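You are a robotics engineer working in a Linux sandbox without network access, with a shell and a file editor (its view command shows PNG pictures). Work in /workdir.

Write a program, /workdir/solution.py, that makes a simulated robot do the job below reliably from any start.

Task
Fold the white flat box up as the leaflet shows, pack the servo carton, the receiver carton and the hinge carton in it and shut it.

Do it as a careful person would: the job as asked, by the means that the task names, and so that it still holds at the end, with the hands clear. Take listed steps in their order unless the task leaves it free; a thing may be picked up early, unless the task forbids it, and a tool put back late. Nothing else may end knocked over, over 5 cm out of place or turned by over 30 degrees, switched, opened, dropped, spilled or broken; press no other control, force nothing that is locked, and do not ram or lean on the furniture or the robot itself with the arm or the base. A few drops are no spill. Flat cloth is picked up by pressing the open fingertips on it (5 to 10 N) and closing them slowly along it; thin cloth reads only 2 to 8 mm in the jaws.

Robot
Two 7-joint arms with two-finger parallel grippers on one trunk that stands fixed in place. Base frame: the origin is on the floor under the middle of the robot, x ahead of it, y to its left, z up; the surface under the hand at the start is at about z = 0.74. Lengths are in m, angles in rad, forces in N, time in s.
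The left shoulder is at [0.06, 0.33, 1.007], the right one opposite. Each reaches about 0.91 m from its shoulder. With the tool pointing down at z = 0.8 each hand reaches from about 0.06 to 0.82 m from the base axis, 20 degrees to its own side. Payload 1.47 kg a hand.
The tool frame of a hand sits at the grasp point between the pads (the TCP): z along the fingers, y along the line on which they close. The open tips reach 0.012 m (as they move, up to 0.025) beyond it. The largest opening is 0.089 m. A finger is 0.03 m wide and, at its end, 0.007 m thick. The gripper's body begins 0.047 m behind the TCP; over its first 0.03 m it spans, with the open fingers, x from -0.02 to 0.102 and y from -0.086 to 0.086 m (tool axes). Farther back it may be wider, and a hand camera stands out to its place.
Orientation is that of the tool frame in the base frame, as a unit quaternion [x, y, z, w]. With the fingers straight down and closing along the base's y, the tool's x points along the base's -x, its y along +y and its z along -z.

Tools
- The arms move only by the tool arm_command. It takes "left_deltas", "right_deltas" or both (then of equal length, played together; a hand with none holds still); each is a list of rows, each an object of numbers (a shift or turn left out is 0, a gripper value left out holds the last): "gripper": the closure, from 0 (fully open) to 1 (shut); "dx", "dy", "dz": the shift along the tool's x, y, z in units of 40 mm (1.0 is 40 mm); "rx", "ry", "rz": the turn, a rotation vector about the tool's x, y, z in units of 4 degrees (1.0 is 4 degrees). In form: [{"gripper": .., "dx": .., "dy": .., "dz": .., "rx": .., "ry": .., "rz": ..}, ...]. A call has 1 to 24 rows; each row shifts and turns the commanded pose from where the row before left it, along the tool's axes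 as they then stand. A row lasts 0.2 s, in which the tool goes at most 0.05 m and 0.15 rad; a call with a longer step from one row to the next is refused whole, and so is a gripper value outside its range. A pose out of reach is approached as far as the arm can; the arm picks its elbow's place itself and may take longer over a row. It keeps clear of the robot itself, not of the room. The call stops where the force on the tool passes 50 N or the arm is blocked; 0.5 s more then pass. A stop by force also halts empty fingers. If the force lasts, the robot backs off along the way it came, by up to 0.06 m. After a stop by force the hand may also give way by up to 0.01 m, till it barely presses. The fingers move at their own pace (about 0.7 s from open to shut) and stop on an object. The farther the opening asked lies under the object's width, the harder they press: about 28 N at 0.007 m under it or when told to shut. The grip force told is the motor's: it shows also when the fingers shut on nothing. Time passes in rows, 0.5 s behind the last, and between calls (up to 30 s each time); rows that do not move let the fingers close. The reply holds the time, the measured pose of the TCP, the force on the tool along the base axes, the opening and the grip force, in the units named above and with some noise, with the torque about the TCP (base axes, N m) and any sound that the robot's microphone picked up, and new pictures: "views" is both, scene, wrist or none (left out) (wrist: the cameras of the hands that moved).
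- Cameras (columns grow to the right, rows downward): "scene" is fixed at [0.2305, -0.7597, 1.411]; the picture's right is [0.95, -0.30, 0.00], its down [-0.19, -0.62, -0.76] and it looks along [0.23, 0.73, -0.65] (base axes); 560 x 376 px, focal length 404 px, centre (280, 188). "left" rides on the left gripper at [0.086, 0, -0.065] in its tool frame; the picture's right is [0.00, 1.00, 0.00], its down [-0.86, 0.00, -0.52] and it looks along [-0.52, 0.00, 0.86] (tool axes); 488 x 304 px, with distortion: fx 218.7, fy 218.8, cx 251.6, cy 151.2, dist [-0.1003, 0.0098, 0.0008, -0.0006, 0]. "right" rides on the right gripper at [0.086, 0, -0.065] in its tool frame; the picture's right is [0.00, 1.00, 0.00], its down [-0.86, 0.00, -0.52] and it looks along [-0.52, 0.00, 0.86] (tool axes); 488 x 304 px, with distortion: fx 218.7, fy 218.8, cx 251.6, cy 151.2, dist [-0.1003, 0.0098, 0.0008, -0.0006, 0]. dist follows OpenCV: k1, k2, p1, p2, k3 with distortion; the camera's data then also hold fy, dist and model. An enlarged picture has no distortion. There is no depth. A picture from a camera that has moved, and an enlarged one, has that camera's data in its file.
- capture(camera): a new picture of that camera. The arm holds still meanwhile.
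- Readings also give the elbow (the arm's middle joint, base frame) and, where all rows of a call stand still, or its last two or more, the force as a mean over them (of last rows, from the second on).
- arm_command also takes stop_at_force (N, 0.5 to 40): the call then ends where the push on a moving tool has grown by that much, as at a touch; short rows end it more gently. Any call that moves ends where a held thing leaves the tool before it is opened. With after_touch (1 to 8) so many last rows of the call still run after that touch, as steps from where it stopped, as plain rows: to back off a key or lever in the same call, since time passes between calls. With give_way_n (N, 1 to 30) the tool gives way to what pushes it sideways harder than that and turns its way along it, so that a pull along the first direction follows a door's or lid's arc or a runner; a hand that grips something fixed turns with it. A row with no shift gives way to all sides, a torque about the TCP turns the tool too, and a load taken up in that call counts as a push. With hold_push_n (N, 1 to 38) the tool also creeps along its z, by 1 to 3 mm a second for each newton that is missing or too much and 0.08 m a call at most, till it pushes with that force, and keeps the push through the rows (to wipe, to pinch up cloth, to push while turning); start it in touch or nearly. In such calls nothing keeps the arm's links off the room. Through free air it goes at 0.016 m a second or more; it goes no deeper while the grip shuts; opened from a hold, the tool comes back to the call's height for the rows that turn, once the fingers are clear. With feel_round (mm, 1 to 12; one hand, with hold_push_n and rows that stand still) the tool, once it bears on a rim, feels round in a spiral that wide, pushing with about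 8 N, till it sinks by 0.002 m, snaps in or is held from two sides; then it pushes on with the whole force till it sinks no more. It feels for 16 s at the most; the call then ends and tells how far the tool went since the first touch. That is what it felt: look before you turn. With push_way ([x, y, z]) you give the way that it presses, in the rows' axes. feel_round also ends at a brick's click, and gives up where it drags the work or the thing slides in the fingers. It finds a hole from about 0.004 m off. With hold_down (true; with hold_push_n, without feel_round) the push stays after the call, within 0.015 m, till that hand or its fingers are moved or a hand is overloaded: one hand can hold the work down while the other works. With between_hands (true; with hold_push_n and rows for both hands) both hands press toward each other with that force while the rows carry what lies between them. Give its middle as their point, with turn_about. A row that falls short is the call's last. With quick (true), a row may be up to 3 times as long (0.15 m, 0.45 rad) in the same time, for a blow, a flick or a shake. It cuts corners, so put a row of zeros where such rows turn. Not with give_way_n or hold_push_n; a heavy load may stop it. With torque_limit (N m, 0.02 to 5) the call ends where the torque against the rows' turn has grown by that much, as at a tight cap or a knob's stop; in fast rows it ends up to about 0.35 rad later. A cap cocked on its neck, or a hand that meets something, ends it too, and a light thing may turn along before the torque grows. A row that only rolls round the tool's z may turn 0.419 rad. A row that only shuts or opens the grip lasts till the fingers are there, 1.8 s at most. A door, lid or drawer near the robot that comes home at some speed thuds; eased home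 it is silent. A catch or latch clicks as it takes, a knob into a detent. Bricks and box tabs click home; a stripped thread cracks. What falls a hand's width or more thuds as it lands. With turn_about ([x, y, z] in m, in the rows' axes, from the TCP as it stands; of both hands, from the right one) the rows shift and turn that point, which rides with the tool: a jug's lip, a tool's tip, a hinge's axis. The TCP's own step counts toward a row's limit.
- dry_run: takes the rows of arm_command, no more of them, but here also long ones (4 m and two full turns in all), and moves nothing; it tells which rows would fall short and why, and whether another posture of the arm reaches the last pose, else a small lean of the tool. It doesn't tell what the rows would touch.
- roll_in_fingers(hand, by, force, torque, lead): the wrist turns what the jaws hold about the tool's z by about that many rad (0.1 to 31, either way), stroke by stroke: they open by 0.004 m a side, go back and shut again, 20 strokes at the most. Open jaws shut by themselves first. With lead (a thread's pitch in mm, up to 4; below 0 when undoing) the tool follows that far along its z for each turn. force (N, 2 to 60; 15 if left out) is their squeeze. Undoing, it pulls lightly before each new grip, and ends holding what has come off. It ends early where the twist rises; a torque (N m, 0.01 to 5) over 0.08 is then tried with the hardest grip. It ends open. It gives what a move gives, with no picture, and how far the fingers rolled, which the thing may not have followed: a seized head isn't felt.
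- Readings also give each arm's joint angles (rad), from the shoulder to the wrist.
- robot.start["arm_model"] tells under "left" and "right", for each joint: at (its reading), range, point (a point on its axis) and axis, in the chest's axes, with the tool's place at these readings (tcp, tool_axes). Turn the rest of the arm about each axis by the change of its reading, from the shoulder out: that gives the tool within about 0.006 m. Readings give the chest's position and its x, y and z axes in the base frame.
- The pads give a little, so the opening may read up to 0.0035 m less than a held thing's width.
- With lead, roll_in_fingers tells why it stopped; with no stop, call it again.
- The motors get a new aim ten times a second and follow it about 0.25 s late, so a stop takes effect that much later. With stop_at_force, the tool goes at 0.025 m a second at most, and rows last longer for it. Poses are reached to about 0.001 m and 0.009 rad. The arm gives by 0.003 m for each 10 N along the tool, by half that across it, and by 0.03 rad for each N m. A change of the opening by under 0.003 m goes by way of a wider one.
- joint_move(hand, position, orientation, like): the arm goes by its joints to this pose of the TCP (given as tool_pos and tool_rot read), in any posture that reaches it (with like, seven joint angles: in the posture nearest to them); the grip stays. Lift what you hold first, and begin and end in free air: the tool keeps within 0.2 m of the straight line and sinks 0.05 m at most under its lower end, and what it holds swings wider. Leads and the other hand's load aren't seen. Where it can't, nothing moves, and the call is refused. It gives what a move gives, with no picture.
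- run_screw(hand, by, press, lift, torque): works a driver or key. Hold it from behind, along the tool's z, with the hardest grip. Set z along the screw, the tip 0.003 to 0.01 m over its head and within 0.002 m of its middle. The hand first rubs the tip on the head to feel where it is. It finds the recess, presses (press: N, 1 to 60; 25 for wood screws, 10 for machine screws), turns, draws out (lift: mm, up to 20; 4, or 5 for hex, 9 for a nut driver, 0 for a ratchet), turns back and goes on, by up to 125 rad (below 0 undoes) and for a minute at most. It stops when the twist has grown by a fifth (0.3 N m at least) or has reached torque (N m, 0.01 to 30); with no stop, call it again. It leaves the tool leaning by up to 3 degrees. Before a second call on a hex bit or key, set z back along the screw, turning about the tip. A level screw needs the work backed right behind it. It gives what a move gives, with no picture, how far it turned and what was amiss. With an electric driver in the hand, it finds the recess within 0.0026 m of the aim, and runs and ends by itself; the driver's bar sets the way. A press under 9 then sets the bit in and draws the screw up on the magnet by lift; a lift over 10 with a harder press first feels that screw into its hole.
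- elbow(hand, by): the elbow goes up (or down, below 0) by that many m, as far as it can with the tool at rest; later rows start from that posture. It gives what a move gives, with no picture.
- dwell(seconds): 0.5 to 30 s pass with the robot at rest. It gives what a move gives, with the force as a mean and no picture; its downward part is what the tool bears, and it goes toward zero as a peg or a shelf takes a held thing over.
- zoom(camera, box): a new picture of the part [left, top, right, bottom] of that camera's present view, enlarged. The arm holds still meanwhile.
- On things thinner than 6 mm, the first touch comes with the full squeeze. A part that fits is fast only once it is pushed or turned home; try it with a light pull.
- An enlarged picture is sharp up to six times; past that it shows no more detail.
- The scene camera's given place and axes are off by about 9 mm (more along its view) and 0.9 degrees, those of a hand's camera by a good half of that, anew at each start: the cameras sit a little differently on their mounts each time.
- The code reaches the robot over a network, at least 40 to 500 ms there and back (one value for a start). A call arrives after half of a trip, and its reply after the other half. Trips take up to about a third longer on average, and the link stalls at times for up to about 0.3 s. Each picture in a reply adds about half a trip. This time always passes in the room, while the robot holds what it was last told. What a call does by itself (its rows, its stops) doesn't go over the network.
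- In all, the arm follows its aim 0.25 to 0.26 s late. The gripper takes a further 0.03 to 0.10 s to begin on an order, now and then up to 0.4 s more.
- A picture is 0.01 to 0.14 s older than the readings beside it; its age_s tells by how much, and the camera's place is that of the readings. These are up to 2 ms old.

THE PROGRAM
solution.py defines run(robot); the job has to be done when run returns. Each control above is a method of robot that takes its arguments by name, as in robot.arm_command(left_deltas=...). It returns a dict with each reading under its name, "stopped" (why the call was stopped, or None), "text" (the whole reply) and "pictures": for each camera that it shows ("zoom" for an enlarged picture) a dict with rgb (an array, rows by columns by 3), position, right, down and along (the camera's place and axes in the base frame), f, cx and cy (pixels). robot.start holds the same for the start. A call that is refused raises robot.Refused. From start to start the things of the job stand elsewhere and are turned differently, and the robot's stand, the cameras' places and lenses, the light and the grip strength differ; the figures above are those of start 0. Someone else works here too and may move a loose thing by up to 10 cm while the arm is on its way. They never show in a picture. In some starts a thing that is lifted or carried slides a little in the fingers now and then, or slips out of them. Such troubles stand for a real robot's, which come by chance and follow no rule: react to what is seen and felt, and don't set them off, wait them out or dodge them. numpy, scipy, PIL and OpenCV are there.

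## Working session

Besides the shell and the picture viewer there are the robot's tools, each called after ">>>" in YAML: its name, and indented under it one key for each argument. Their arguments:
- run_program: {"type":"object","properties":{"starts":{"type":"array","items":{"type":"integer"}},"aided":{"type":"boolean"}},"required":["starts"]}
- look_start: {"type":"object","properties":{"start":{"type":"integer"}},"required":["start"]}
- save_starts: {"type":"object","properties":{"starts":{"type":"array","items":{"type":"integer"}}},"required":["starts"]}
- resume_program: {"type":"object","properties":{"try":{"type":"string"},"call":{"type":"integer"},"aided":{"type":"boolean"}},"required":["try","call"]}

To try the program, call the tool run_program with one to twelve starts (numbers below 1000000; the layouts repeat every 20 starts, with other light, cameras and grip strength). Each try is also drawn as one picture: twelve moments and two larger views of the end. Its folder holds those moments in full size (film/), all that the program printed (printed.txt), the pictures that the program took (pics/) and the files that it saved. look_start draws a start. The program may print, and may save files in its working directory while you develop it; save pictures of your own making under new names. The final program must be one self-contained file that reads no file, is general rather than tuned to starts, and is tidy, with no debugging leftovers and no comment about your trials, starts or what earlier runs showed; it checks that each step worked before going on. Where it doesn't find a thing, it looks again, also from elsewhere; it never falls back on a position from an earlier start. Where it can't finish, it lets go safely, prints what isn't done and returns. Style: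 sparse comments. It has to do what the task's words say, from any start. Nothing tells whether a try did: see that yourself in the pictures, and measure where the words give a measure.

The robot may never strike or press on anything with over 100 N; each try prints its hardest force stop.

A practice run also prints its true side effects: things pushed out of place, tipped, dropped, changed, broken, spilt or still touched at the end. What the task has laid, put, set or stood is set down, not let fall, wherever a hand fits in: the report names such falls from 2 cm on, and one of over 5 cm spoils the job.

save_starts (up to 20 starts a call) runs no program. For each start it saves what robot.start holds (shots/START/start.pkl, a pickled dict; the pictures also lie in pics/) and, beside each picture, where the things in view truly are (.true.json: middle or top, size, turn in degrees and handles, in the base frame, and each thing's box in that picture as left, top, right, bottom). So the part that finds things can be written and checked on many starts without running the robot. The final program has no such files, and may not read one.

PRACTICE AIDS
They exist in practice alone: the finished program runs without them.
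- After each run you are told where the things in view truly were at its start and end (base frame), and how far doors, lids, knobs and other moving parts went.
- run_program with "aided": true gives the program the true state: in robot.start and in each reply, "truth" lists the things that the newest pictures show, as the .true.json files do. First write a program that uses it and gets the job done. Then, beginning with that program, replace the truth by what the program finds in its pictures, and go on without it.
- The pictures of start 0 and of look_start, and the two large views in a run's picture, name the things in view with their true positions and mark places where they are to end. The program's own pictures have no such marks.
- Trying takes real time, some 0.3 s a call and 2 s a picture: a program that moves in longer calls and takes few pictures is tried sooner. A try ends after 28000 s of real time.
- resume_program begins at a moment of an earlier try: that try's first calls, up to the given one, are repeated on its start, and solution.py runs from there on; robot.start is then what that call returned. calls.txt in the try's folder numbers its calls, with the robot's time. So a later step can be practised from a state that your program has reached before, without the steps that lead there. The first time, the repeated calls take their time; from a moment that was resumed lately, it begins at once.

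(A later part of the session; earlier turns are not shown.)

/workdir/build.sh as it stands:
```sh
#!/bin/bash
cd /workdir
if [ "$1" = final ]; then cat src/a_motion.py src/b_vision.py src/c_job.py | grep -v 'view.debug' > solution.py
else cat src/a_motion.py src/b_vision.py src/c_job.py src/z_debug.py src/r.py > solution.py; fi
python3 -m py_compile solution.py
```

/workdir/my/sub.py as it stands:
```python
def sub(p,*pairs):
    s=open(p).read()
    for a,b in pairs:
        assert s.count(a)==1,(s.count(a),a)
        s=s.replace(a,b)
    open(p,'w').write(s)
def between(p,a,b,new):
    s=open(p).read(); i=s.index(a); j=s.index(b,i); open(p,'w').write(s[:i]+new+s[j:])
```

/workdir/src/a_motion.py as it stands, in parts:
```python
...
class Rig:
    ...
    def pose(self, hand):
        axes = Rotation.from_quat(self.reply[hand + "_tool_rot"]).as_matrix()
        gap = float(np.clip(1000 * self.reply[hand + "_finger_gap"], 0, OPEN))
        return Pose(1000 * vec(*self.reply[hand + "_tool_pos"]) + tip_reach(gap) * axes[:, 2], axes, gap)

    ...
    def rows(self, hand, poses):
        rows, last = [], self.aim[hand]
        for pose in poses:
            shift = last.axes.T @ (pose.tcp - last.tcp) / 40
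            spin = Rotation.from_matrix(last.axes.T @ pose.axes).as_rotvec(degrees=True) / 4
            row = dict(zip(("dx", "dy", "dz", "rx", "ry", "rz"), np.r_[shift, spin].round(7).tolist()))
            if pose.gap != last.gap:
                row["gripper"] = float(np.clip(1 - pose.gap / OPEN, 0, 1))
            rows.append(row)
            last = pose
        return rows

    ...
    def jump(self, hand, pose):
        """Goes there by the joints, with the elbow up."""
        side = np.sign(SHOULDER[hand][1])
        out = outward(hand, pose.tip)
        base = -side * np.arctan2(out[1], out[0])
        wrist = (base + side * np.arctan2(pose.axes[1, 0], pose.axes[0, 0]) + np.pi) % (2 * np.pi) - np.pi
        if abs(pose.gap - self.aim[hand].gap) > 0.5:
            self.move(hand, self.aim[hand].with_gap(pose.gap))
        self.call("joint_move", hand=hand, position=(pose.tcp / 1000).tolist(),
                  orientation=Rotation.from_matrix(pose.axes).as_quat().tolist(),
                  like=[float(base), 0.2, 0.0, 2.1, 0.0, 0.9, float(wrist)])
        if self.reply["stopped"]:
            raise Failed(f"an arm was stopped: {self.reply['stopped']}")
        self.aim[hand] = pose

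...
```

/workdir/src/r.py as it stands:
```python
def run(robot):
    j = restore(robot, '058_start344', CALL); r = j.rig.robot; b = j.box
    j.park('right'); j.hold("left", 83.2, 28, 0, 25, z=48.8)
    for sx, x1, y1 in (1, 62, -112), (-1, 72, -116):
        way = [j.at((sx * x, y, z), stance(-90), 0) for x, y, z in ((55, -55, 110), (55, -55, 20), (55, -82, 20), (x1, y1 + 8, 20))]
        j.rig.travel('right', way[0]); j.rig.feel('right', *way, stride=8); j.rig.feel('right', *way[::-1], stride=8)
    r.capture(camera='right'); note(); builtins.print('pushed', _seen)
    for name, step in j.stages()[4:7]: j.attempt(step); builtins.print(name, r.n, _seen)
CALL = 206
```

```bash
cd /workdir && grep "CARTON hinge" runs/058_start344/log.txt | cut -c1-80; python3 - <<'E'
exec(open('my/sub.py').read())
sub('src/a_motion.py',('''            if pose.gap != last.gap:
''','''            # For a smaller change the fingers would first open wider.
            if abs(pose.gap - last.gap) > 3:
'''),('''self.aim[hand].gap) > 0.5:''','''self.aim[hand].gap) > 3:'''))
E
: > src/r.py; ./build.sh
```

```text
   CARTON hinge (array([270.1, -56.5, 749. ]), -2, (52, 32, 18)) None
   CARTON hinge (array([334. , -12.9, 749. ]), 169, (52, 32, 18)) None
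   CARTON hinge (array([334.3, -13.3, 749. ]), 170, (52, 32, 18)) None
   CARTON hinge (array([333. , -11.7, 749. ]), 171, (52, 32, 18)) None
   CARTON hinge (array([333.6, -12.1, 749. ]), 171, (52, 32, 18)) None
   CARTON hinge (array([ 449.8, -228.6,  752. ]), 1, (52, 32, 18)) None
```

>>> run_program:
  starts: [709,811,913,1014,1115,1216,1317,1418]

```text
start 709: the program ran to its end; ended at 835 s after 409 calls; force stops 0; side effects: none; picture: runs/063_start709/film.png
truly, at the start (base frame, m): white flat box middle [0.432, -0.158, 0.741], turned -150.0 degrees; servo carton middle [0.335, 0.08, 0.75], turned -158.0 degrees; white flat box inside top [0.433, -0.159, 0.743], turned -150.0 degrees; receiver carton middle [0.399, 0.168, 0.749], turned -7.0 degrees; hinge carton middle [0.51, 0.077, 0.749], turned -159.0 degrees; white flat box back wall middle [0.486, -0.252, 0.741], turned to -0.0 degrees (shut 90.0, open 0.0); white flat box right back ear middle [0.379, -0.312, 0.741], turned to 0.0 degrees (shut 90.0, open 0.0); white flat box lid middle [0.537, -0.341, 0.741], turned to 0.0 degrees (shut 90.0, open 0.0); aileron servo middle [0.377, 0.255, 0.756], turned -82.0 degrees; white flat box left back ear middle [0.592, -0.19, 0.741], turned to 0.0 degrees (shut 90.0, open 0.0); wing rib middle [0.538, 0.204, 0.761], turned -90.0 degrees; wing rib middle [0.533, 0.232, 0.761], turned -90.0 degrees; white flat box right side middle [0.325, -0.219, 0.741], turned to 0.0 degrees (shut 90.0, open 0.0); wing rib middle [0.541, 0.26, 0.761], turned -90.0 degrees; white flat box left side middle [0.539, -0.096, 0.741], turned to 0.0 degrees (shut 90.0, open 0.0); white flat box right lid wing middle [0.441, -0.4, 0.741], turned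 to 0.0 degrees (shut 90.0, open 0.0)
truly, at the end (base frame, m): white flat box middle [0.434, -0.092, 0.741], turned 179.0 degrees; servo carton middle [0.436, -0.069, 0.753], turned 179.0 degrees; white flat box inside top [0.434, -0.094, 0.743], turned 179.0 degrees; receiver carton middle [0.388, -0.117, 0.752], turned -1.0 degrees; hinge carton middle [0.483, -0.118, 0.752], turned 179.0 degrees; wing rib middle [0.538, 0.204, 0.761], turned -90.0 degrees; wing rib middle [0.533, 0.232, 0.761], turned -90.0 degrees; aileron servo middle [0.377, 0.255, 0.756], turned -82.0 degrees; white flat box wall top middle [0.435, -0.014, 0.795], turned to 87.1 degrees (shut 90.0, open 0.0); wing rib middle [0.541, 0.26, 0.761], turned -90.0 degrees; white flat box back wall middle [0.434, -0.175, 0.768], turned to 87.7 degrees (shut 90.0, open 0.0); white flat box front wall middle [0.435, -0.011, 0.768], turned to 89.5 degrees (shut 90.0, open 0.0); wing rib middle [0.535, 0.288, 0.761], turned -90.0 degrees; white flat box inner wall middle [0.435, -0.018, 0.769], turned to 92.1 degrees (shut 90.0, open 0.0); white flat box lid flap middle [0.435, -0.022, 0.772], turned to 87.2 degrees (shut 90.0, open 0.0); white flat box right back ear middle [0.366, -0.17, 0.768], turned to 89.5 degrees (shut 90.0, open 0.0)
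truly, parts that move: white flat box back wall turns from 90 (shut) to 0 (open) degrees: -0 at the start, -0.8 to 90.5 on the way, 87.7 at the end; white flat box right back ear turns from 90 (shut) to 0 (open) degrees: 0 at the start, -61.2 to 151.6 on the way, 89.5 at the end; white flat box lid turns from 90 (shut) to 0 (open) degrees: 0 at the start, -0.4 to 92.5 on the way, 92.5 at the end; white flat box left back ear turns from 90 (shut) to 0 (open) degrees: 0 at the start, -72 to 151.1 on the way, 89.5 at the end; white flat box right side turns from 90 (shut) to 0 (open) degrees: 0 at the start, 0 to 155.7 on the way, 89.3 at the end; white flat box left side turns from 90 (shut) to 0 (open) degrees: 0 at the start, 0 to 159.1 on the way, 89.3 at the end; white flat box right lid wing turns from 90 (shut) to 0 (open) degrees: 0 at the start, 0 to 162.4 on the way, 94.5 at the end; white flat box left lid wing turns from 90 (shut) to 0 (open) degrees: 0 at the start, 0 to 167.8 on the way, 97.1 at the end
{} calls 409 The box is folded, packed and shut.

start 811: the program ran to its end; ended at 774 s after 408 calls; force stops 0; side effects: none; picture: runs/063_start811/film.png
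truly, at the start (base frame, m): white flat box middle [0.389, -0.158, 0.741], turned -170.0 degrees; servo carton middle [0.594, 0.067, 0.75], turned 114.0 degrees; white flat box inside top [0.39, -0.159, 0.743], turned -170.0 degrees; receiver carton middle [0.305, 0.127, 0.749], turned -116.0 degrees; hinge carton middle [0.422, 0.102, 0.749], turned -114.0 degrees; wing rib middle [0.488, 0.204, 0.761], turned -90.0 degrees; white flat box back wall middle [0.409, -0.264, 0.741], turned to -0.0 degrees (shut 90.0, open 0.0); wing rib middle [0.483, 0.232, 0.761], turned -90.0 degrees; wing rib middle [0.491, 0.26, 0.761], turned -90.0 degrees; white flat box left side middle [0.51, -0.136, 0.741], turned to 0.0 degrees (shut 90.0, open 0.0); wing rib middle [0.485, 0.288, 0.761], turned -90.0 degrees; white flat box left back ear middle [0.53, -0.241, 0.741], turned to 0.0 degrees (shut 90.0, open 0.0); aileron servo middle [0.327, 0.255, 0.756], turned -82.0 degrees; wing rib middle [0.49, 0.316, 0.761], turned -90.0 degrees; white flat box right side middle [0.268, -0.18, 0.741], turned to 0.0 degrees (shut 90.0, open 0.0); white flat box right back ear middle [0.288, -0.286, 0.741], turned to 0.0 degrees (shut 90.0, open 0.0)
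truly, at the end (base frame, m): white flat box middle [0.402, -0.073, 0.741], turned -180.0 degrees; servo carton middle [0.404, -0.049, 0.753], turned 0.0 degrees; white flat box inside top [0.402, -0.075, 0.743], turned -180.0 degrees; receiver carton middle [0.356, -0.1, 0.752], turned 180.0 degrees; hinge carton middle [0.452, -0.099, 0.752], turned -180.0 degrees; wing rib middle [0.488, 0.204, 0.761], turned -90.0 degrees; wing rib middle [0.483, 0.232, 0.761], turned -90.0 degrees; aileron servo middle [0.327, 0.255, 0.756], turned -82.0 degrees; wing rib middle [0.491, 0.26, 0.761], turned -90.0 degrees; white flat box wall top middle [0.402, 0.005, 0.795], turned to 88.4 degrees (shut 90.0, open 0.0); wing rib middle [0.485, 0.288, 0.761], turned -90.0 degrees; white flat box back wall middle [0.402, -0.156, 0.768], turned to 87.7 degrees (shut 90.0, open 0.0); white flat box front wall middle [0.402, 0.008, 0.768], turned to 89.5 degrees (shut 90.0, open 0.0); wing rib middle [0.49, 0.316, 0.761], turned -90.0 degrees; white flat box inner wall middle [0.402, 0.001, 0.769], turned to 90.9 degrees (shut 90.0, open 0.0); white flat box lid flap middle [0.402, -0.003, 0.772], turned to 87.2 degrees (shut 90.0, open 0.0)
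truly, parts that move: white flat box back wall turns from 90 (shut) to 0 (open) degrees: -0 at the start, -1.1 to 90.5 on the way, 87.7 at the end; white flat box left side turns from 90 (shut) to 0 (open) degrees: 0 at the start, 0 to 159.1 on the way, 89.3 at the end; white flat box left back ear turns from 90 (shut) to 0 (open) degrees: 0 at the start, -72.2 to 150.3 on the way, 89.5 at the end; white flat box right side turns from 90 (shut) to 0 (open) degrees: 0 at the start, 0 to 155.7 on the way, 89.3 at the end; white flat box right back ear turns from 90 (shut) to 0 (open) degrees: 0 at the start, -61.3 to 151.8 on the way, 89.5 at the end; white flat box front wall turns from 90 (shut) to 0 (open) degrees: -0 at the start, -0.1 to 90.6 on the way, 89.5 at the end; white flat box lid turns from 90 (shut) to 0 (open) degrees: 0 at the start, -0.4 to 92.5 on the way, 92.5 at the end; white flat box wall top turns from 90 (shut) to 0 (open) degrees: -0 at the start, -0 to 92.1 on the way, 88.4 at the end
{} calls 408 The box is folded, packed and shut.

start 913: the program ran to its end; ended at 819 s after 412 calls; force stops 0; side effects: none; picture: runs/063_start913/film.png
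truly, at the start (base frame, m): white flat box middle [0.466, -0.1, 0.741], turned 171.0 degrees; servo carton middle [0.339, 0.116, 0.75], turned 1.0 degrees; white flat box inside top [0.466, -0.101, 0.743], turned 171.0 degrees; receiver carton middle [0.499, 0.177, 0.749], turned 147.0 degrees; hinge carton middle [0.661, 0.107, 0.749], turned 124.0 degrees; white flat box back wall middle [0.45, -0.207, 0.741], turned to -0.0 degrees (shut 90.0, open 0.0); white flat box left back ear middle [0.572, -0.224, 0.741], turned to 0.0 degrees (shut 90.0, open 0.0); white flat box lid middle [0.434, -0.308, 0.741], turned to 0.0 degrees (shut 90.0, open 0.0); white flat box left side middle [0.588, -0.118, 0.741], turned to 0.0 degrees (shut 90.0, open 0.0); white flat box left lid wing middle [0.545, -0.329, 0.741], turned to 0.0 degrees (shut 90.0, open 0.0); white flat box right back ear middle [0.328, -0.187, 0.741], turned to 0.0 degrees (shut 90.0, open 0.0); aileron servo middle [0.377, 0.305, 0.756], turned -82.0 degrees; white flat box right lid wing middle [0.323, -0.295, 0.741], turned to 0.0 degrees (shut 90.0, open 0.0); white flat box right side middle [0.344, -0.081, 0.741], turned to 0.0 degrees (shut 90.0, open 0.0); wing rib middle [0.538, 0.254, 0.761], turned -90.0 degrees; wing rib middle [0.533, 0.282, 0.761], turned -90.0 degrees
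truly, at the end (base frame, m): white flat box middle [0.438, -0.038, 0.741], turned 180.0 degrees; servo carton middle [0.438, -0.014, 0.753], turned -1.0 degrees; white flat box inside top [0.438, -0.04, 0.743], turned 180.0 degrees; receiver carton middle [0.391, -0.064, 0.752], turned 180.0 degrees; hinge carton middle [0.492, -0.042, 0.752], turned 89.0 degrees; wing rib middle [0.538, 0.254, 0.761], turned -90.0 degrees; wing rib middle [0.533, 0.282, 0.761], turned -90.0 degrees; aileron servo middle [0.377, 0.305, 0.756], turned -82.0 degrees; white flat box wall top middle [0.439, 0.041, 0.795], turned to 87.5 degrees (shut 90.0, open 0.0); wing rib middle [0.541, 0.31, 0.761], turned -90.0 degrees; wing rib middle [0.535, 0.338, 0.761], turned -90.0 degrees; white flat box back wall middle [0.437, -0.121, 0.768], turned to 87.7 degrees (shut 90.0, open 0.0); white flat box front wall middle [0.439, 0.044, 0.768], turned to 89.5 degrees (shut 90.0, open 0.0); white flat box inner wall middle [0.439, 0.037, 0.769], turned to 91.7 degrees (shut 90.0, open 0.0); white flat box lid flap middle [0.439, 0.032, 0.772], turned to 87.2 degrees (shut 90.0, open 0.0); white flat box right back ear middle [0.37, -0.116, 0.768], turned to 89.5 degrees (shut 90.0, open 0.0)
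truly, parts that move: white flat box back wall turns from 90 (shut) to 0 (open) degrees: -0 at the start, -1.3 to 90.5 on the way, 87.7 at the end; white flat box left back ear turns from 90 (shut) to 0 (open) degrees: 0 at the start, -72.1 to 150.8 on the way, 89.5 at the end; white flat box lid turns from 90 (shut) to 0 (open) degrees: 0 at the start, -0.4 to 92.6 on the way, 92.6 at the end; white flat box left side turns from 90 (shut) to 0 (open) degrees: 0 at the start, 0 to 159.1 on the way, 89.3 at the end; white flat box left lid wing turns from 90 (shut) to 0 (open) degrees: 0 at the start, 0 to 169.2 on the way, 97.9 at the end; white flat box right back ear turns from 90 (shut) to 0 (open) degrees: 0 at the start, -57.2 to 152.6 on the way, 89.5 at the end; white flat box right lid wing turns from 90 (shut) to 0 (open) degrees: 0 at the start, 0 to 162.1 on the way, 93.3 at the end; white flat box right side turns from 90 (shut) to 0 (open) degrees: 0 at the start, 0 to 154.5 on the way, 89.3 at the end
{} calls 412 The box is folded, packed and shut.

start 1014: the program ran to its end; ended at 897 s after 409 calls; force stops 0; side effects: none; picture: runs/063_start1014/film.png
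truly, at the start (base frame, m): white flat box middle [0.436, -0.135, 0.741], turned 172.0 degrees; servo carton middle [0.559, 0.154, 0.75], turned 173.0 degrees; white flat box inside top [0.436, -0.137, 0.743], turned 172.0 degrees; receiver carton middle [0.444, 0.138, 0.749], turned 8.0 degrees; hinge carton middle [0.341, 0.134, 0.749], turned 139.0 degrees; wing rib middle [0.488, 0.204, 0.761], turned -90.0 degrees; wing rib middle [0.483, 0.232, 0.761], turned -90.0 degrees; wing rib middle [0.491, 0.26, 0.761], turned -90.0 degrees; wing rib middle [0.485, 0.288, 0.761], turned -90.0 degrees; aileron servo middle [0.327, 0.255, 0.756], turned -82.0 degrees; wing rib middle [0.49, 0.316, 0.761], turned -90.0 degrees; wing rib middle [0.482, 0.344, 0.761], turned -90.0 degrees; rib holder middle [0.482, 0.33, 0.747], turned -90.0 degrees; wing rib middle [0.486, 0.372, 0.761], turned -90.0 degrees; root brace middle [0.347, 0.365, 0.752], turned -90.0 degrees; white flat box right side middle [0.314, -0.119, 0.741], turned to 0.0 degrees (shut 90.0, open 0.0)
truly, at the end (base frame, m): white flat box middle [0.403, -0.038, 0.741], turned -179.0 degrees; servo carton middle [0.352, -0.04, 0.753], turned 90.0 degrees; white flat box inside top [0.403, -0.04, 0.743], turned -179.0 degrees; receiver carton middle [0.404, -0.014, 0.752], turned 0.0 degrees; hinge carton middle [0.452, -0.063, 0.752], turned -180.0 degrees; wing rib middle [0.483, 0.232, 0.761], turned -90.0 degrees; wing rib middle [0.488, 0.204, 0.761], turned -90.0 degrees; aileron servo middle [0.327, 0.255, 0.756], turned -82.0 degrees; wing rib middle [0.491, 0.26, 0.761], turned -90.0 degrees; wing rib middle [0.485, 0.288, 0.761], turned -90.0 degrees; white flat box wall top middle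 [0.402, 0.04, 0.795], turned to 87.5 degrees (shut 90.0, open 0.0); wing rib middle [0.49, 0.316, 0.761], turned -90.0 degrees; wing rib middle [0.482, 0.344, 0.761], turned -90.0 degrees; white flat box back wall middle [0.403, -0.121, 0.768], turned to 87.6 degrees (shut 90.0, open 0.0); white flat box front wall middle [0.402, 0.044, 0.768], turned to 89.5 degrees (shut 90.0, open 0.0); rib holder middle [0.482, 0.33, 0.747], turned -90.0 degrees
truly, parts that move: white flat box right side turns from 90 (shut) to 0 (open) degrees: 0 at the start, 0 to 156.8 on the way, 89.2 at the end; white flat box right front ear turns from 90 (shut) to 0 (open) degrees: -0 at the start, -65 to 153.2 on the way, 89.6 at the end; white flat box front wall turns from 90 (shut) to 0 (open) degrees: -0 at the start, -0.1 to 90.5 on the way, 89.5 at the end; white flat box right back ear turns from 90 (shut) to 0 (open) degrees: 0 at the start, -64.9 to 152.5 on the way, 89.5 at the end; white flat box back wall turns from 90 (shut) to 0 (open) degrees: -0 at the start, -1.1 to 90.5 on the way, 87.6 at the end; white flat box right lid wing turns from 90 (shut) to 0 (open) degrees: 0 at the start, 0 to 163.2 on the way, 95.5 at the end; white flat box lid turns from 90 (shut) to 0 (open) degrees: 0 at the start, -0.4 to 92.2 on the way, 92.2 at the end; white flat box inner wall turns from 90 (shut) to 0 (open) degrees: -0 at the start, -0 to 131.2 on the way, 91.7 at the end
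{} calls 409 The box is folded, packed and shut.

start 1115: the program ran to its end; ended at 827 s after 419 calls; force stops 0; side effects: none; picture: runs/063_start1115/film.png
truly, at the start (base frame, m): white flat box middle [0.386, -0.151, 0.741], turned 170.0 degrees; servo carton middle [0.265, 0.177, 0.75], turned 37.0 degrees; white flat box inside top [0.386, -0.152, 0.743], turned 170.0 degrees; receiver carton middle [0.438, 0.109, 0.749], turned 123.0 degrees; hinge carton middle [0.567, 0.026, 0.749], turned 57.0 degrees; wing rib middle [0.488, 0.204, 0.761], turned -90.0 degrees; wing rib middle [0.483, 0.232, 0.761], turned -90.0 degrees; wing rib middle [0.491, 0.26, 0.761], turned -90.0 degrees; wing rib middle [0.485, 0.288, 0.761], turned -90.0 degrees; aileron servo middle [0.327, 0.255, 0.756], turned -82.0 degrees; wing rib middle [0.49, 0.316, 0.761], turned -90.0 degrees; wing rib middle [0.482, 0.344, 0.761], turned -90.0 degrees; rib holder middle [0.482, 0.33, 0.747], turned -90.0 degrees; white flat box inner wall middle [0.415, 0.014, 0.741], turned to -0.0 degrees (shut 90.0, open 0.0); white flat box back wall middle [0.367, -0.257, 0.741], turned to -0.0 degrees (shut 90.0, open 0.0); wing rib middle [0.486, 0.372, 0.761], turned -90.0 degrees
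truly, at the end (base frame, m): white flat box middle [0.406, -0.109, 0.741], turned 179.0 degrees; servo carton middle [0.407, -0.086, 0.753], turned -1.0 degrees; white flat box inside top [0.406, -0.111, 0.743], turned 179.0 degrees; receiver carton middle [0.358, -0.134, 0.752], turned 179.0 degrees; hinge carton middle [0.454, -0.135, 0.752], turned -1.0 degrees; wing rib middle [0.488, 0.204, 0.761], turned -90.0 degrees; wing rib middle [0.483, 0.232, 0.761], turned -90.0 degrees; white flat box wall top middle [0.407, -0.031, 0.795], turned to 89.0 degrees (shut 90.0, open 0.0); wing rib middle [0.491, 0.26, 0.761], turned -90.0 degrees; aileron servo middle [0.327, 0.255, 0.756], turned -82.0 degrees; white flat box back wall middle [0.405, -0.192, 0.768], turned to 87.6 degrees (shut 90.0, open 0.0); white flat box front wall middle [0.407, -0.027, 0.768], turned to 89.5 degrees (shut 90.0, open 0.0); wing rib middle [0.485, 0.288, 0.761], turned -90.0 degrees; white flat box inner wall middle [0.407, -0.035, 0.769], turned to 90.3 degrees (shut 90.0, open 0.0); white flat box lid flap middle [0.407, -0.039, 0.772], turned to 87.3 degrees (shut 90.0, open 0.0); white flat box right back ear middle [0.337, -0.187, 0.768], turned to 89.5 degrees (shut 90.0, open 0.0)
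truly, parts that move: white flat box inner wall turns from 90 (shut) to 0 (open) degrees: -0 at the start, -0 to 127.6 on the way, 90.3 at the end; white flat box back wall turns from 90 (shut) to 0 (open) degrees: -0 at the start, -1.4 to 90.5 on the way, 87.6 at the end; white flat box left back ear turns from 90 (shut) to 0 (open) degrees: 0 at the start, -71.4 to 151.8 on the way, 89.5 at the end; white flat box lid turns from 90 (shut) to 0 (open) degrees: 0 at the start, -0.4 to 92.4 on the way, 92.4 at the end; white flat box right back ear turns from 90 (shut) to 0 (open) degrees: 0 at the start, -61 to 152.1 on the way, 89.5 at the end; white flat box right side turns from 90 (shut) to 0 (open) degrees: 0 at the start, 0 to 155.6 on the way, 89.3 at the end; white flat box right lid wing turns from 90 (shut) to 0 (open) degrees: 0 at the start, 0 to 163.6 on the way, 95.2 at the end; white flat box wall top turns from 90 (shut) to 0 (open) degrees: -0 at the start, -0 to 92.6 on the way, 89 at the end
{} calls 419 The box is folded, packed and shut.

start 1216: the program ran to its end; ended at 812 s after 414 calls; force stops 0; side effects: none; picture: runs/063_start1216/film.png
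truly, at the start (base frame, m): white flat box middle [0.477, -0.026, 0.741], turned 175.0 degrees; servo carton middle [0.322, 0.179, 0.75], turned 142.0 degrees; white flat box inside top [0.477, -0.028, 0.743], turned 175.0 degrees; receiver carton middle [0.459, 0.244, 0.749], turned 15.0 degrees; hinge carton middle [0.577, 0.226, 0.749], turned 74.0 degrees; white flat box back wall middle [0.467, -0.134, 0.741], turned to -0.0 degrees (shut 90.0, open 0.0); white flat box right back ear middle [0.345, -0.122, 0.741], turned to 0.0 degrees (shut 90.0, open 0.0); white flat box lid middle [0.458, -0.236, 0.741], turned to 0.0 degrees (shut 90.0, open 0.0); white flat box right lid wing middle [0.345, -0.229, 0.741], turned to 0.0 degrees (shut 90.0, open 0.0); white flat box left back ear middle [0.59, -0.144, 0.741], turned to 0.0 degrees (shut 90.0, open 0.0); white flat box right side middle [0.354, -0.015, 0.741], turned to 0.0 degrees (shut 90.0, open 0.0); white flat box left lid wing middle [0.569, -0.25, 0.741], turned to 0.0 degrees (shut 90.0, open 0.0); aileron servo middle [0.377, 0.355, 0.756], turned -82.0 degrees; white flat box left side middle [0.6, -0.037, 0.741], turned to 0.0 degrees (shut 90.0, open 0.0); wing rib middle [0.533, 0.332, 0.761], turned -90.0 degrees; white flat box lid flap middle [0.449, -0.334, 0.741], turned to 0.0 degrees (shut 90.0, open 0.0)
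truly, at the end (base frame, m): white flat box middle [0.434, 0.009, 0.741], turned -180.0 degrees; servo carton middle [0.436, 0.034, 0.753], turned -180.0 degrees; white flat box inside top [0.434, 0.008, 0.743], turned -180.0 degrees; receiver carton middle [0.388, -0.016, 0.752], turned 1.0 degrees; hinge carton middle [0.483, -0.016, 0.752], turned 0.0 degrees; wing rib middle [0.538, 0.304, 0.761], turned -90.0 degrees; wing rib middle [0.533, 0.332, 0.761], turned -90.0 degrees; aileron servo middle [0.377, 0.355, 0.756], turned -82.0 degrees; white flat box wall top middle [0.434, 0.088, 0.795], turned to 86.9 degrees (shut 90.0, open 0.0); wing rib middle [0.541, 0.36, 0.761], turned -90.0 degrees; white flat box back wall middle [0.435, -0.073, 0.768], turned to 87.7 degrees (shut 90.0, open 0.0); white flat box front wall middle [0.434, 0.091, 0.768], turned to 89.5 degrees (shut 90.0, open 0.0); wing rib middle [0.535, 0.388, 0.761], turned -90.0 degrees; white flat box inner wall middle [0.434, 0.084, 0.769], turned to 92.3 degrees (shut 90.0, open 0.0); white flat box lid flap middle [0.434, 0.079, 0.772], turned to 87.2 degrees (shut 90.0, open 0.0); white flat box right back ear middle [0.367, -0.07, 0.768], turned to 89.5 degrees (shut 90.0, open 0.0)
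truly, parts that move: white flat box back wall turns from 90 (shut) to 0 (open) degrees: -0 at the start, -1.2 to 90.5 on the way, 87.7 at the end; white flat box right back ear turns from 90 (shut) to 0 (open) degrees: 0 at the start, -58.5 to 152.1 on the way, 89.5 at the end; white flat box lid turns from 90 (shut) to 0 (open) degrees: 0 at the start, -0.5 to 92.5 on the way, 92.5 at the end; white flat box right lid wing turns from 90 (shut) to 0 (open) degrees: 0 at the start, 0 to 163.9 on the way, 95.2 at the end; white flat box left back ear turns from 90 (shut) to 0 (open) degrees: 0 at the start, -72.7 to 150.5 on the way, 89.5 at the end; white flat box right side turns from 90 (shut) to 0 (open) degrees: 0 at the start, 0 to 154.8 on the way, 89.3 at the end; white flat box left lid wing turns from 90 (shut) to 0 (open) degrees: 0 at the start, 0 to 165.8 on the way, 96.2 at the end; white flat box left side turns from 90 (shut) to 0 (open) degrees: 0 at the start, 0 to 159.3 on the way, 89.3 at the end
{} calls 414 The box is folded, packed and shut.

start 1317: the program ran to its end; ended at 851 s after 407 calls; force stops 0; side effects: none; picture: runs/063_start1317/film.png
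truly, at the start (base frame, m): white flat box middle [0.454, -0.155, 0.741], turned 156.0 degrees; servo carton middle [0.335, 0.074, 0.75], turned -119.0 degrees; white flat box inside top [0.454, -0.157, 0.743], turned 156.0 degrees; receiver carton middle [0.412, 0.108, 0.749], turned -179.0 degrees; hinge carton middle [0.659, 0.075, 0.749], turned -158.0 degrees; white flat box left side middle [0.567, -0.205, 0.741], turned to 0.0 degrees (shut 90.0, open 0.0); white flat box left back ear middle [0.523, -0.304, 0.741], turned to 0.0 degrees (shut 90.0, open 0.0); leaflet middle [0.809, -0.226, 0.873], turned -89.0 degrees; wing rib middle [0.538, 0.154, 0.761], turned -90.0 degrees; wing rib middle [0.533, 0.182, 0.761], turned -90.0 degrees; white flat box left front ear middle [0.611, -0.107, 0.741], turned to -0.0 degrees (shut 90.0, open 0.0); aileron servo middle [0.377, 0.205, 0.756], turned -82.0 degrees; wing rib middle [0.541, 0.21, 0.761], turned -90.0 degrees; white flat box back wall middle [0.41, -0.254, 0.741], turned to -0.0 degrees (shut 90.0, open 0.0); wing rib middle [0.535, 0.238, 0.761], turned -90.0 degrees; white flat box left lid wing middle [0.469, -0.397, 0.741], turned to 0.0 degrees (shut 90.0, open 0.0)
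truly, at the end (base frame, m): white flat box middle [0.439, -0.103, 0.741], turned 180.0 degrees; servo carton middle [0.441, -0.079, 0.753], turned 179.0 degrees; white flat box inside top [0.439, -0.104, 0.743], turned 180.0 degrees; receiver carton middle [0.393, -0.127, 0.752], turned 180.0 degrees; hinge carton middle [0.49, -0.128, 0.752], turned 179.0 degrees; wing rib middle [0.538, 0.154, 0.761], turned -90.0 degrees; wing rib middle [0.533, 0.182, 0.761], turned -90.0 degrees; aileron servo middle [0.377, 0.205, 0.756], turned -82.0 degrees; wing rib middle [0.541, 0.21, 0.761], turned -90.0 degrees; wing rib middle [0.535, 0.238, 0.761], turned -90.0 degrees; white flat box wall top middle [0.44, -0.024, 0.795], turned to 87.0 degrees (shut 90.0, open 0.0); wing rib middle [0.54, 0.266, 0.761], turned -90.0 degrees; white flat box back wall middle [0.439, -0.185, 0.768], turned to 87.7 degrees (shut 90.0, open 0.0); white flat box front wall middle [0.44, -0.021, 0.768], turned to 89.5 degrees (shut 90.0, open 0.0); white flat box inner wall middle [0.44, -0.028, 0.769], turned to 92.2 degrees (shut 90.0, open 0.0); white flat box lid flap middle [0.44, -0.033, 0.771], turned to 86.8 degrees (shut 90.0, open 0.0)
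truly, parts that move: white flat box left side turns from 90 (shut) to 0 (open) degrees: 0 at the start, 0 to 159.1 on the way, 89.4 at the end; white flat box left back ear turns from 90 (shut) to 0 (open) degrees: 0 at the start, -72.2 to 152.3 on the way, 89.5 at the end; white flat box left front ear turns from 90 (shut) to 0 (open) degrees: -0 at the start, -72.2 to 149.9 on the way, 89.6 at the end; white flat box back wall turns from 90 (shut) to 0 (open) degrees: -0 at the start, -1.4 to 90.5 on the way, 87.7 at the end; white flat box left lid wing turns from 90 (shut) to 0 (open) degrees: 0 at the start, 0 to 165.8 on the way, 96.3 at the end; white flat box front wall turns from 90 (shut) to 0 (open) degrees: -0 at the start, -0.1 to 90.5 on the way, 89.5 at the end; white flat box wall top turns from 90 (shut) to 0 (open) degrees: -0 at the start, -0 to 90.6 on the way, 87 at the end; white flat box lid turns from 90 (shut) to 0 (open) degrees: 0 at the start, -0.4 to 93 on the way, 93 at the end
{} calls 407 The box is folded, packed and shut.

start 1418: the program ran to its end; ended at 803 s after 429 calls; force stops 0; side effects: none; picture: runs/063_start1418/film.png
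truly, at the start (base frame, m): white flat box middle [0.412, -0.152, 0.741], turned 159.0 degrees; servo carton middle [0.433, 0.131, 0.75], turned -162.0 degrees; white flat box inside top [0.411, -0.154, 0.743], turned 159.0 degrees; receiver carton middle [0.523, 0.142, 0.749], turned 95.0 degrees; hinge carton middle [0.608, 0.035, 0.749], turned -119.0 degrees; aileron servo middle [0.377, 0.255, 0.756], turned -82.0 degrees; wing rib middle [0.538, 0.204, 0.761], turned -90.0 degrees; wing rib middle [0.533, 0.232, 0.761], turned -90.0 degrees; wing rib middle [0.541, 0.26, 0.761], turned -90.0 degrees; wing rib middle [0.535, 0.288, 0.761], turned -90.0 degrees; white flat box back wall middle [0.373, -0.253, 0.741], turned to -0.0 degrees (shut 90.0, open 0.0); white flat box left side middle [0.527, -0.197, 0.741], turned to 0.0 degrees (shut 90.0, open 0.0); wing rib middle [0.54, 0.316, 0.761], turned -90.0 degrees; white flat box front wall middle [0.451, -0.051, 0.741], turned to -0.0 degrees (shut 90.0, open 0.0); white flat box left back ear middle [0.488, -0.297, 0.741], turned to 0.0 degrees (shut 90.0, open 0.0); root brace middle [0.397, 0.365, 0.752], turned -90.0 degrees
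truly, at the end (base frame, m): white flat box middle [0.436, -0.098, 0.741], turned 180.0 degrees; servo carton middle [0.438, -0.074, 0.753], turned 180.0 degrees; receiver carton middle [0.391, -0.122, 0.752], turned 180.0 degrees; hinge carton middle [0.484, -0.123, 0.752], turned 180.0 degrees; wing rib middle [0.538, 0.204, 0.761], turned -90.0 degrees; wing rib middle [0.533, 0.232, 0.761], turned -90.0 degrees; aileron servo middle [0.377, 0.255, 0.756], turned -82.0 degrees; white flat box wall top middle [0.436, -0.019, 0.795], turned to 88.2 degrees (shut 90.0, open 0.0); wing rib middle [0.541, 0.26, 0.761], turned -90.0 degrees; white flat box back wall middle [0.436, -0.181, 0.768], turned to 87.7 degrees (shut 90.0, open 0.0); white flat box front wall middle [0.436, -0.016, 0.768], turned to 89.5 degrees (shut 90.0, open 0.0); white flat box inner wall middle [0.436, -0.023, 0.769], turned to 91.0 degrees (shut 90.0, open 0.0); white flat box lid flap middle [0.436, -0.028, 0.771], turned to 87.0 degrees (shut 90.0, open 0.0); wing rib middle [0.535, 0.288, 0.761], turned -90.0 degrees; white flat box right back ear middle [0.369, -0.176, 0.768], turned to 89.5 degrees (shut 90.0, open 0.0); white flat box left back ear middle [0.504, -0.176, 0.768], turned to 89.5 degrees (shut 90.0, open 0.0)
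truly, parts that move: white flat box back wall turns from 90 (shut) to 0 (open) degrees: -0 at the start, -1.4 to 90.5 on the way, 87.7 at the end; white flat box left side turns from 90 (shut) to 0 (open) degrees: 0 at the start, 0 to 158.9 on the way, 89.3 at the end; white flat box front wall turns from 90 (shut) to 0 (open) degrees: -0 at the start, -0.1 to 90.6 on the way, 89.5 at the end; white flat box left back ear turns from 90 (shut) to 0 (open) degrees: 0 at the start, -71.3 to 153.7 on the way, 89.5 at the end; white flat box right side turns from 90 (shut) to 0 (open) degrees: 0 at the start, 0 to 156.6 on the way, 89.3 at the end; white flat box wall top turns from 90 (shut) to 0 (open) degrees: -0 at the start, -0 to 92 on the way, 88.2 at the end; white flat box left front ear turns from 90 (shut) to 0 (open) degrees: -0 at the start, -71.3 to 150.5 on the way, 89.6 at the end; white flat box right back ear turns from 90 (shut) to 0 (open) degrees: 0 at the start, -64 to 153.9 on the way, 89.5 at the end
{} calls 429 The box is folded, packed and shut.
```

```bash
cd /workdir && cat build.sh && cat src/r.py && ./build.sh final && wc solution.py && awk 'length>120' solution.py | head && grep -n -i -E "truth|debug|open\(|start [0-9]|trial|run [0-9]" solution.py
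```

```text
#!/bin/bash
cd /workdir
if [ "$1" = final ]; then cat src/a_motion.py src/b_vision.py src/c_job.py | grep -v 'view.debug' > solution.py
else cat src/a_motion.py src/b_vision.py src/c_job.py src/z_debug.py src/r.py > solution.py; fi
python3 -m py_compile solution.py
 1320  7376 63004 solution.py
```

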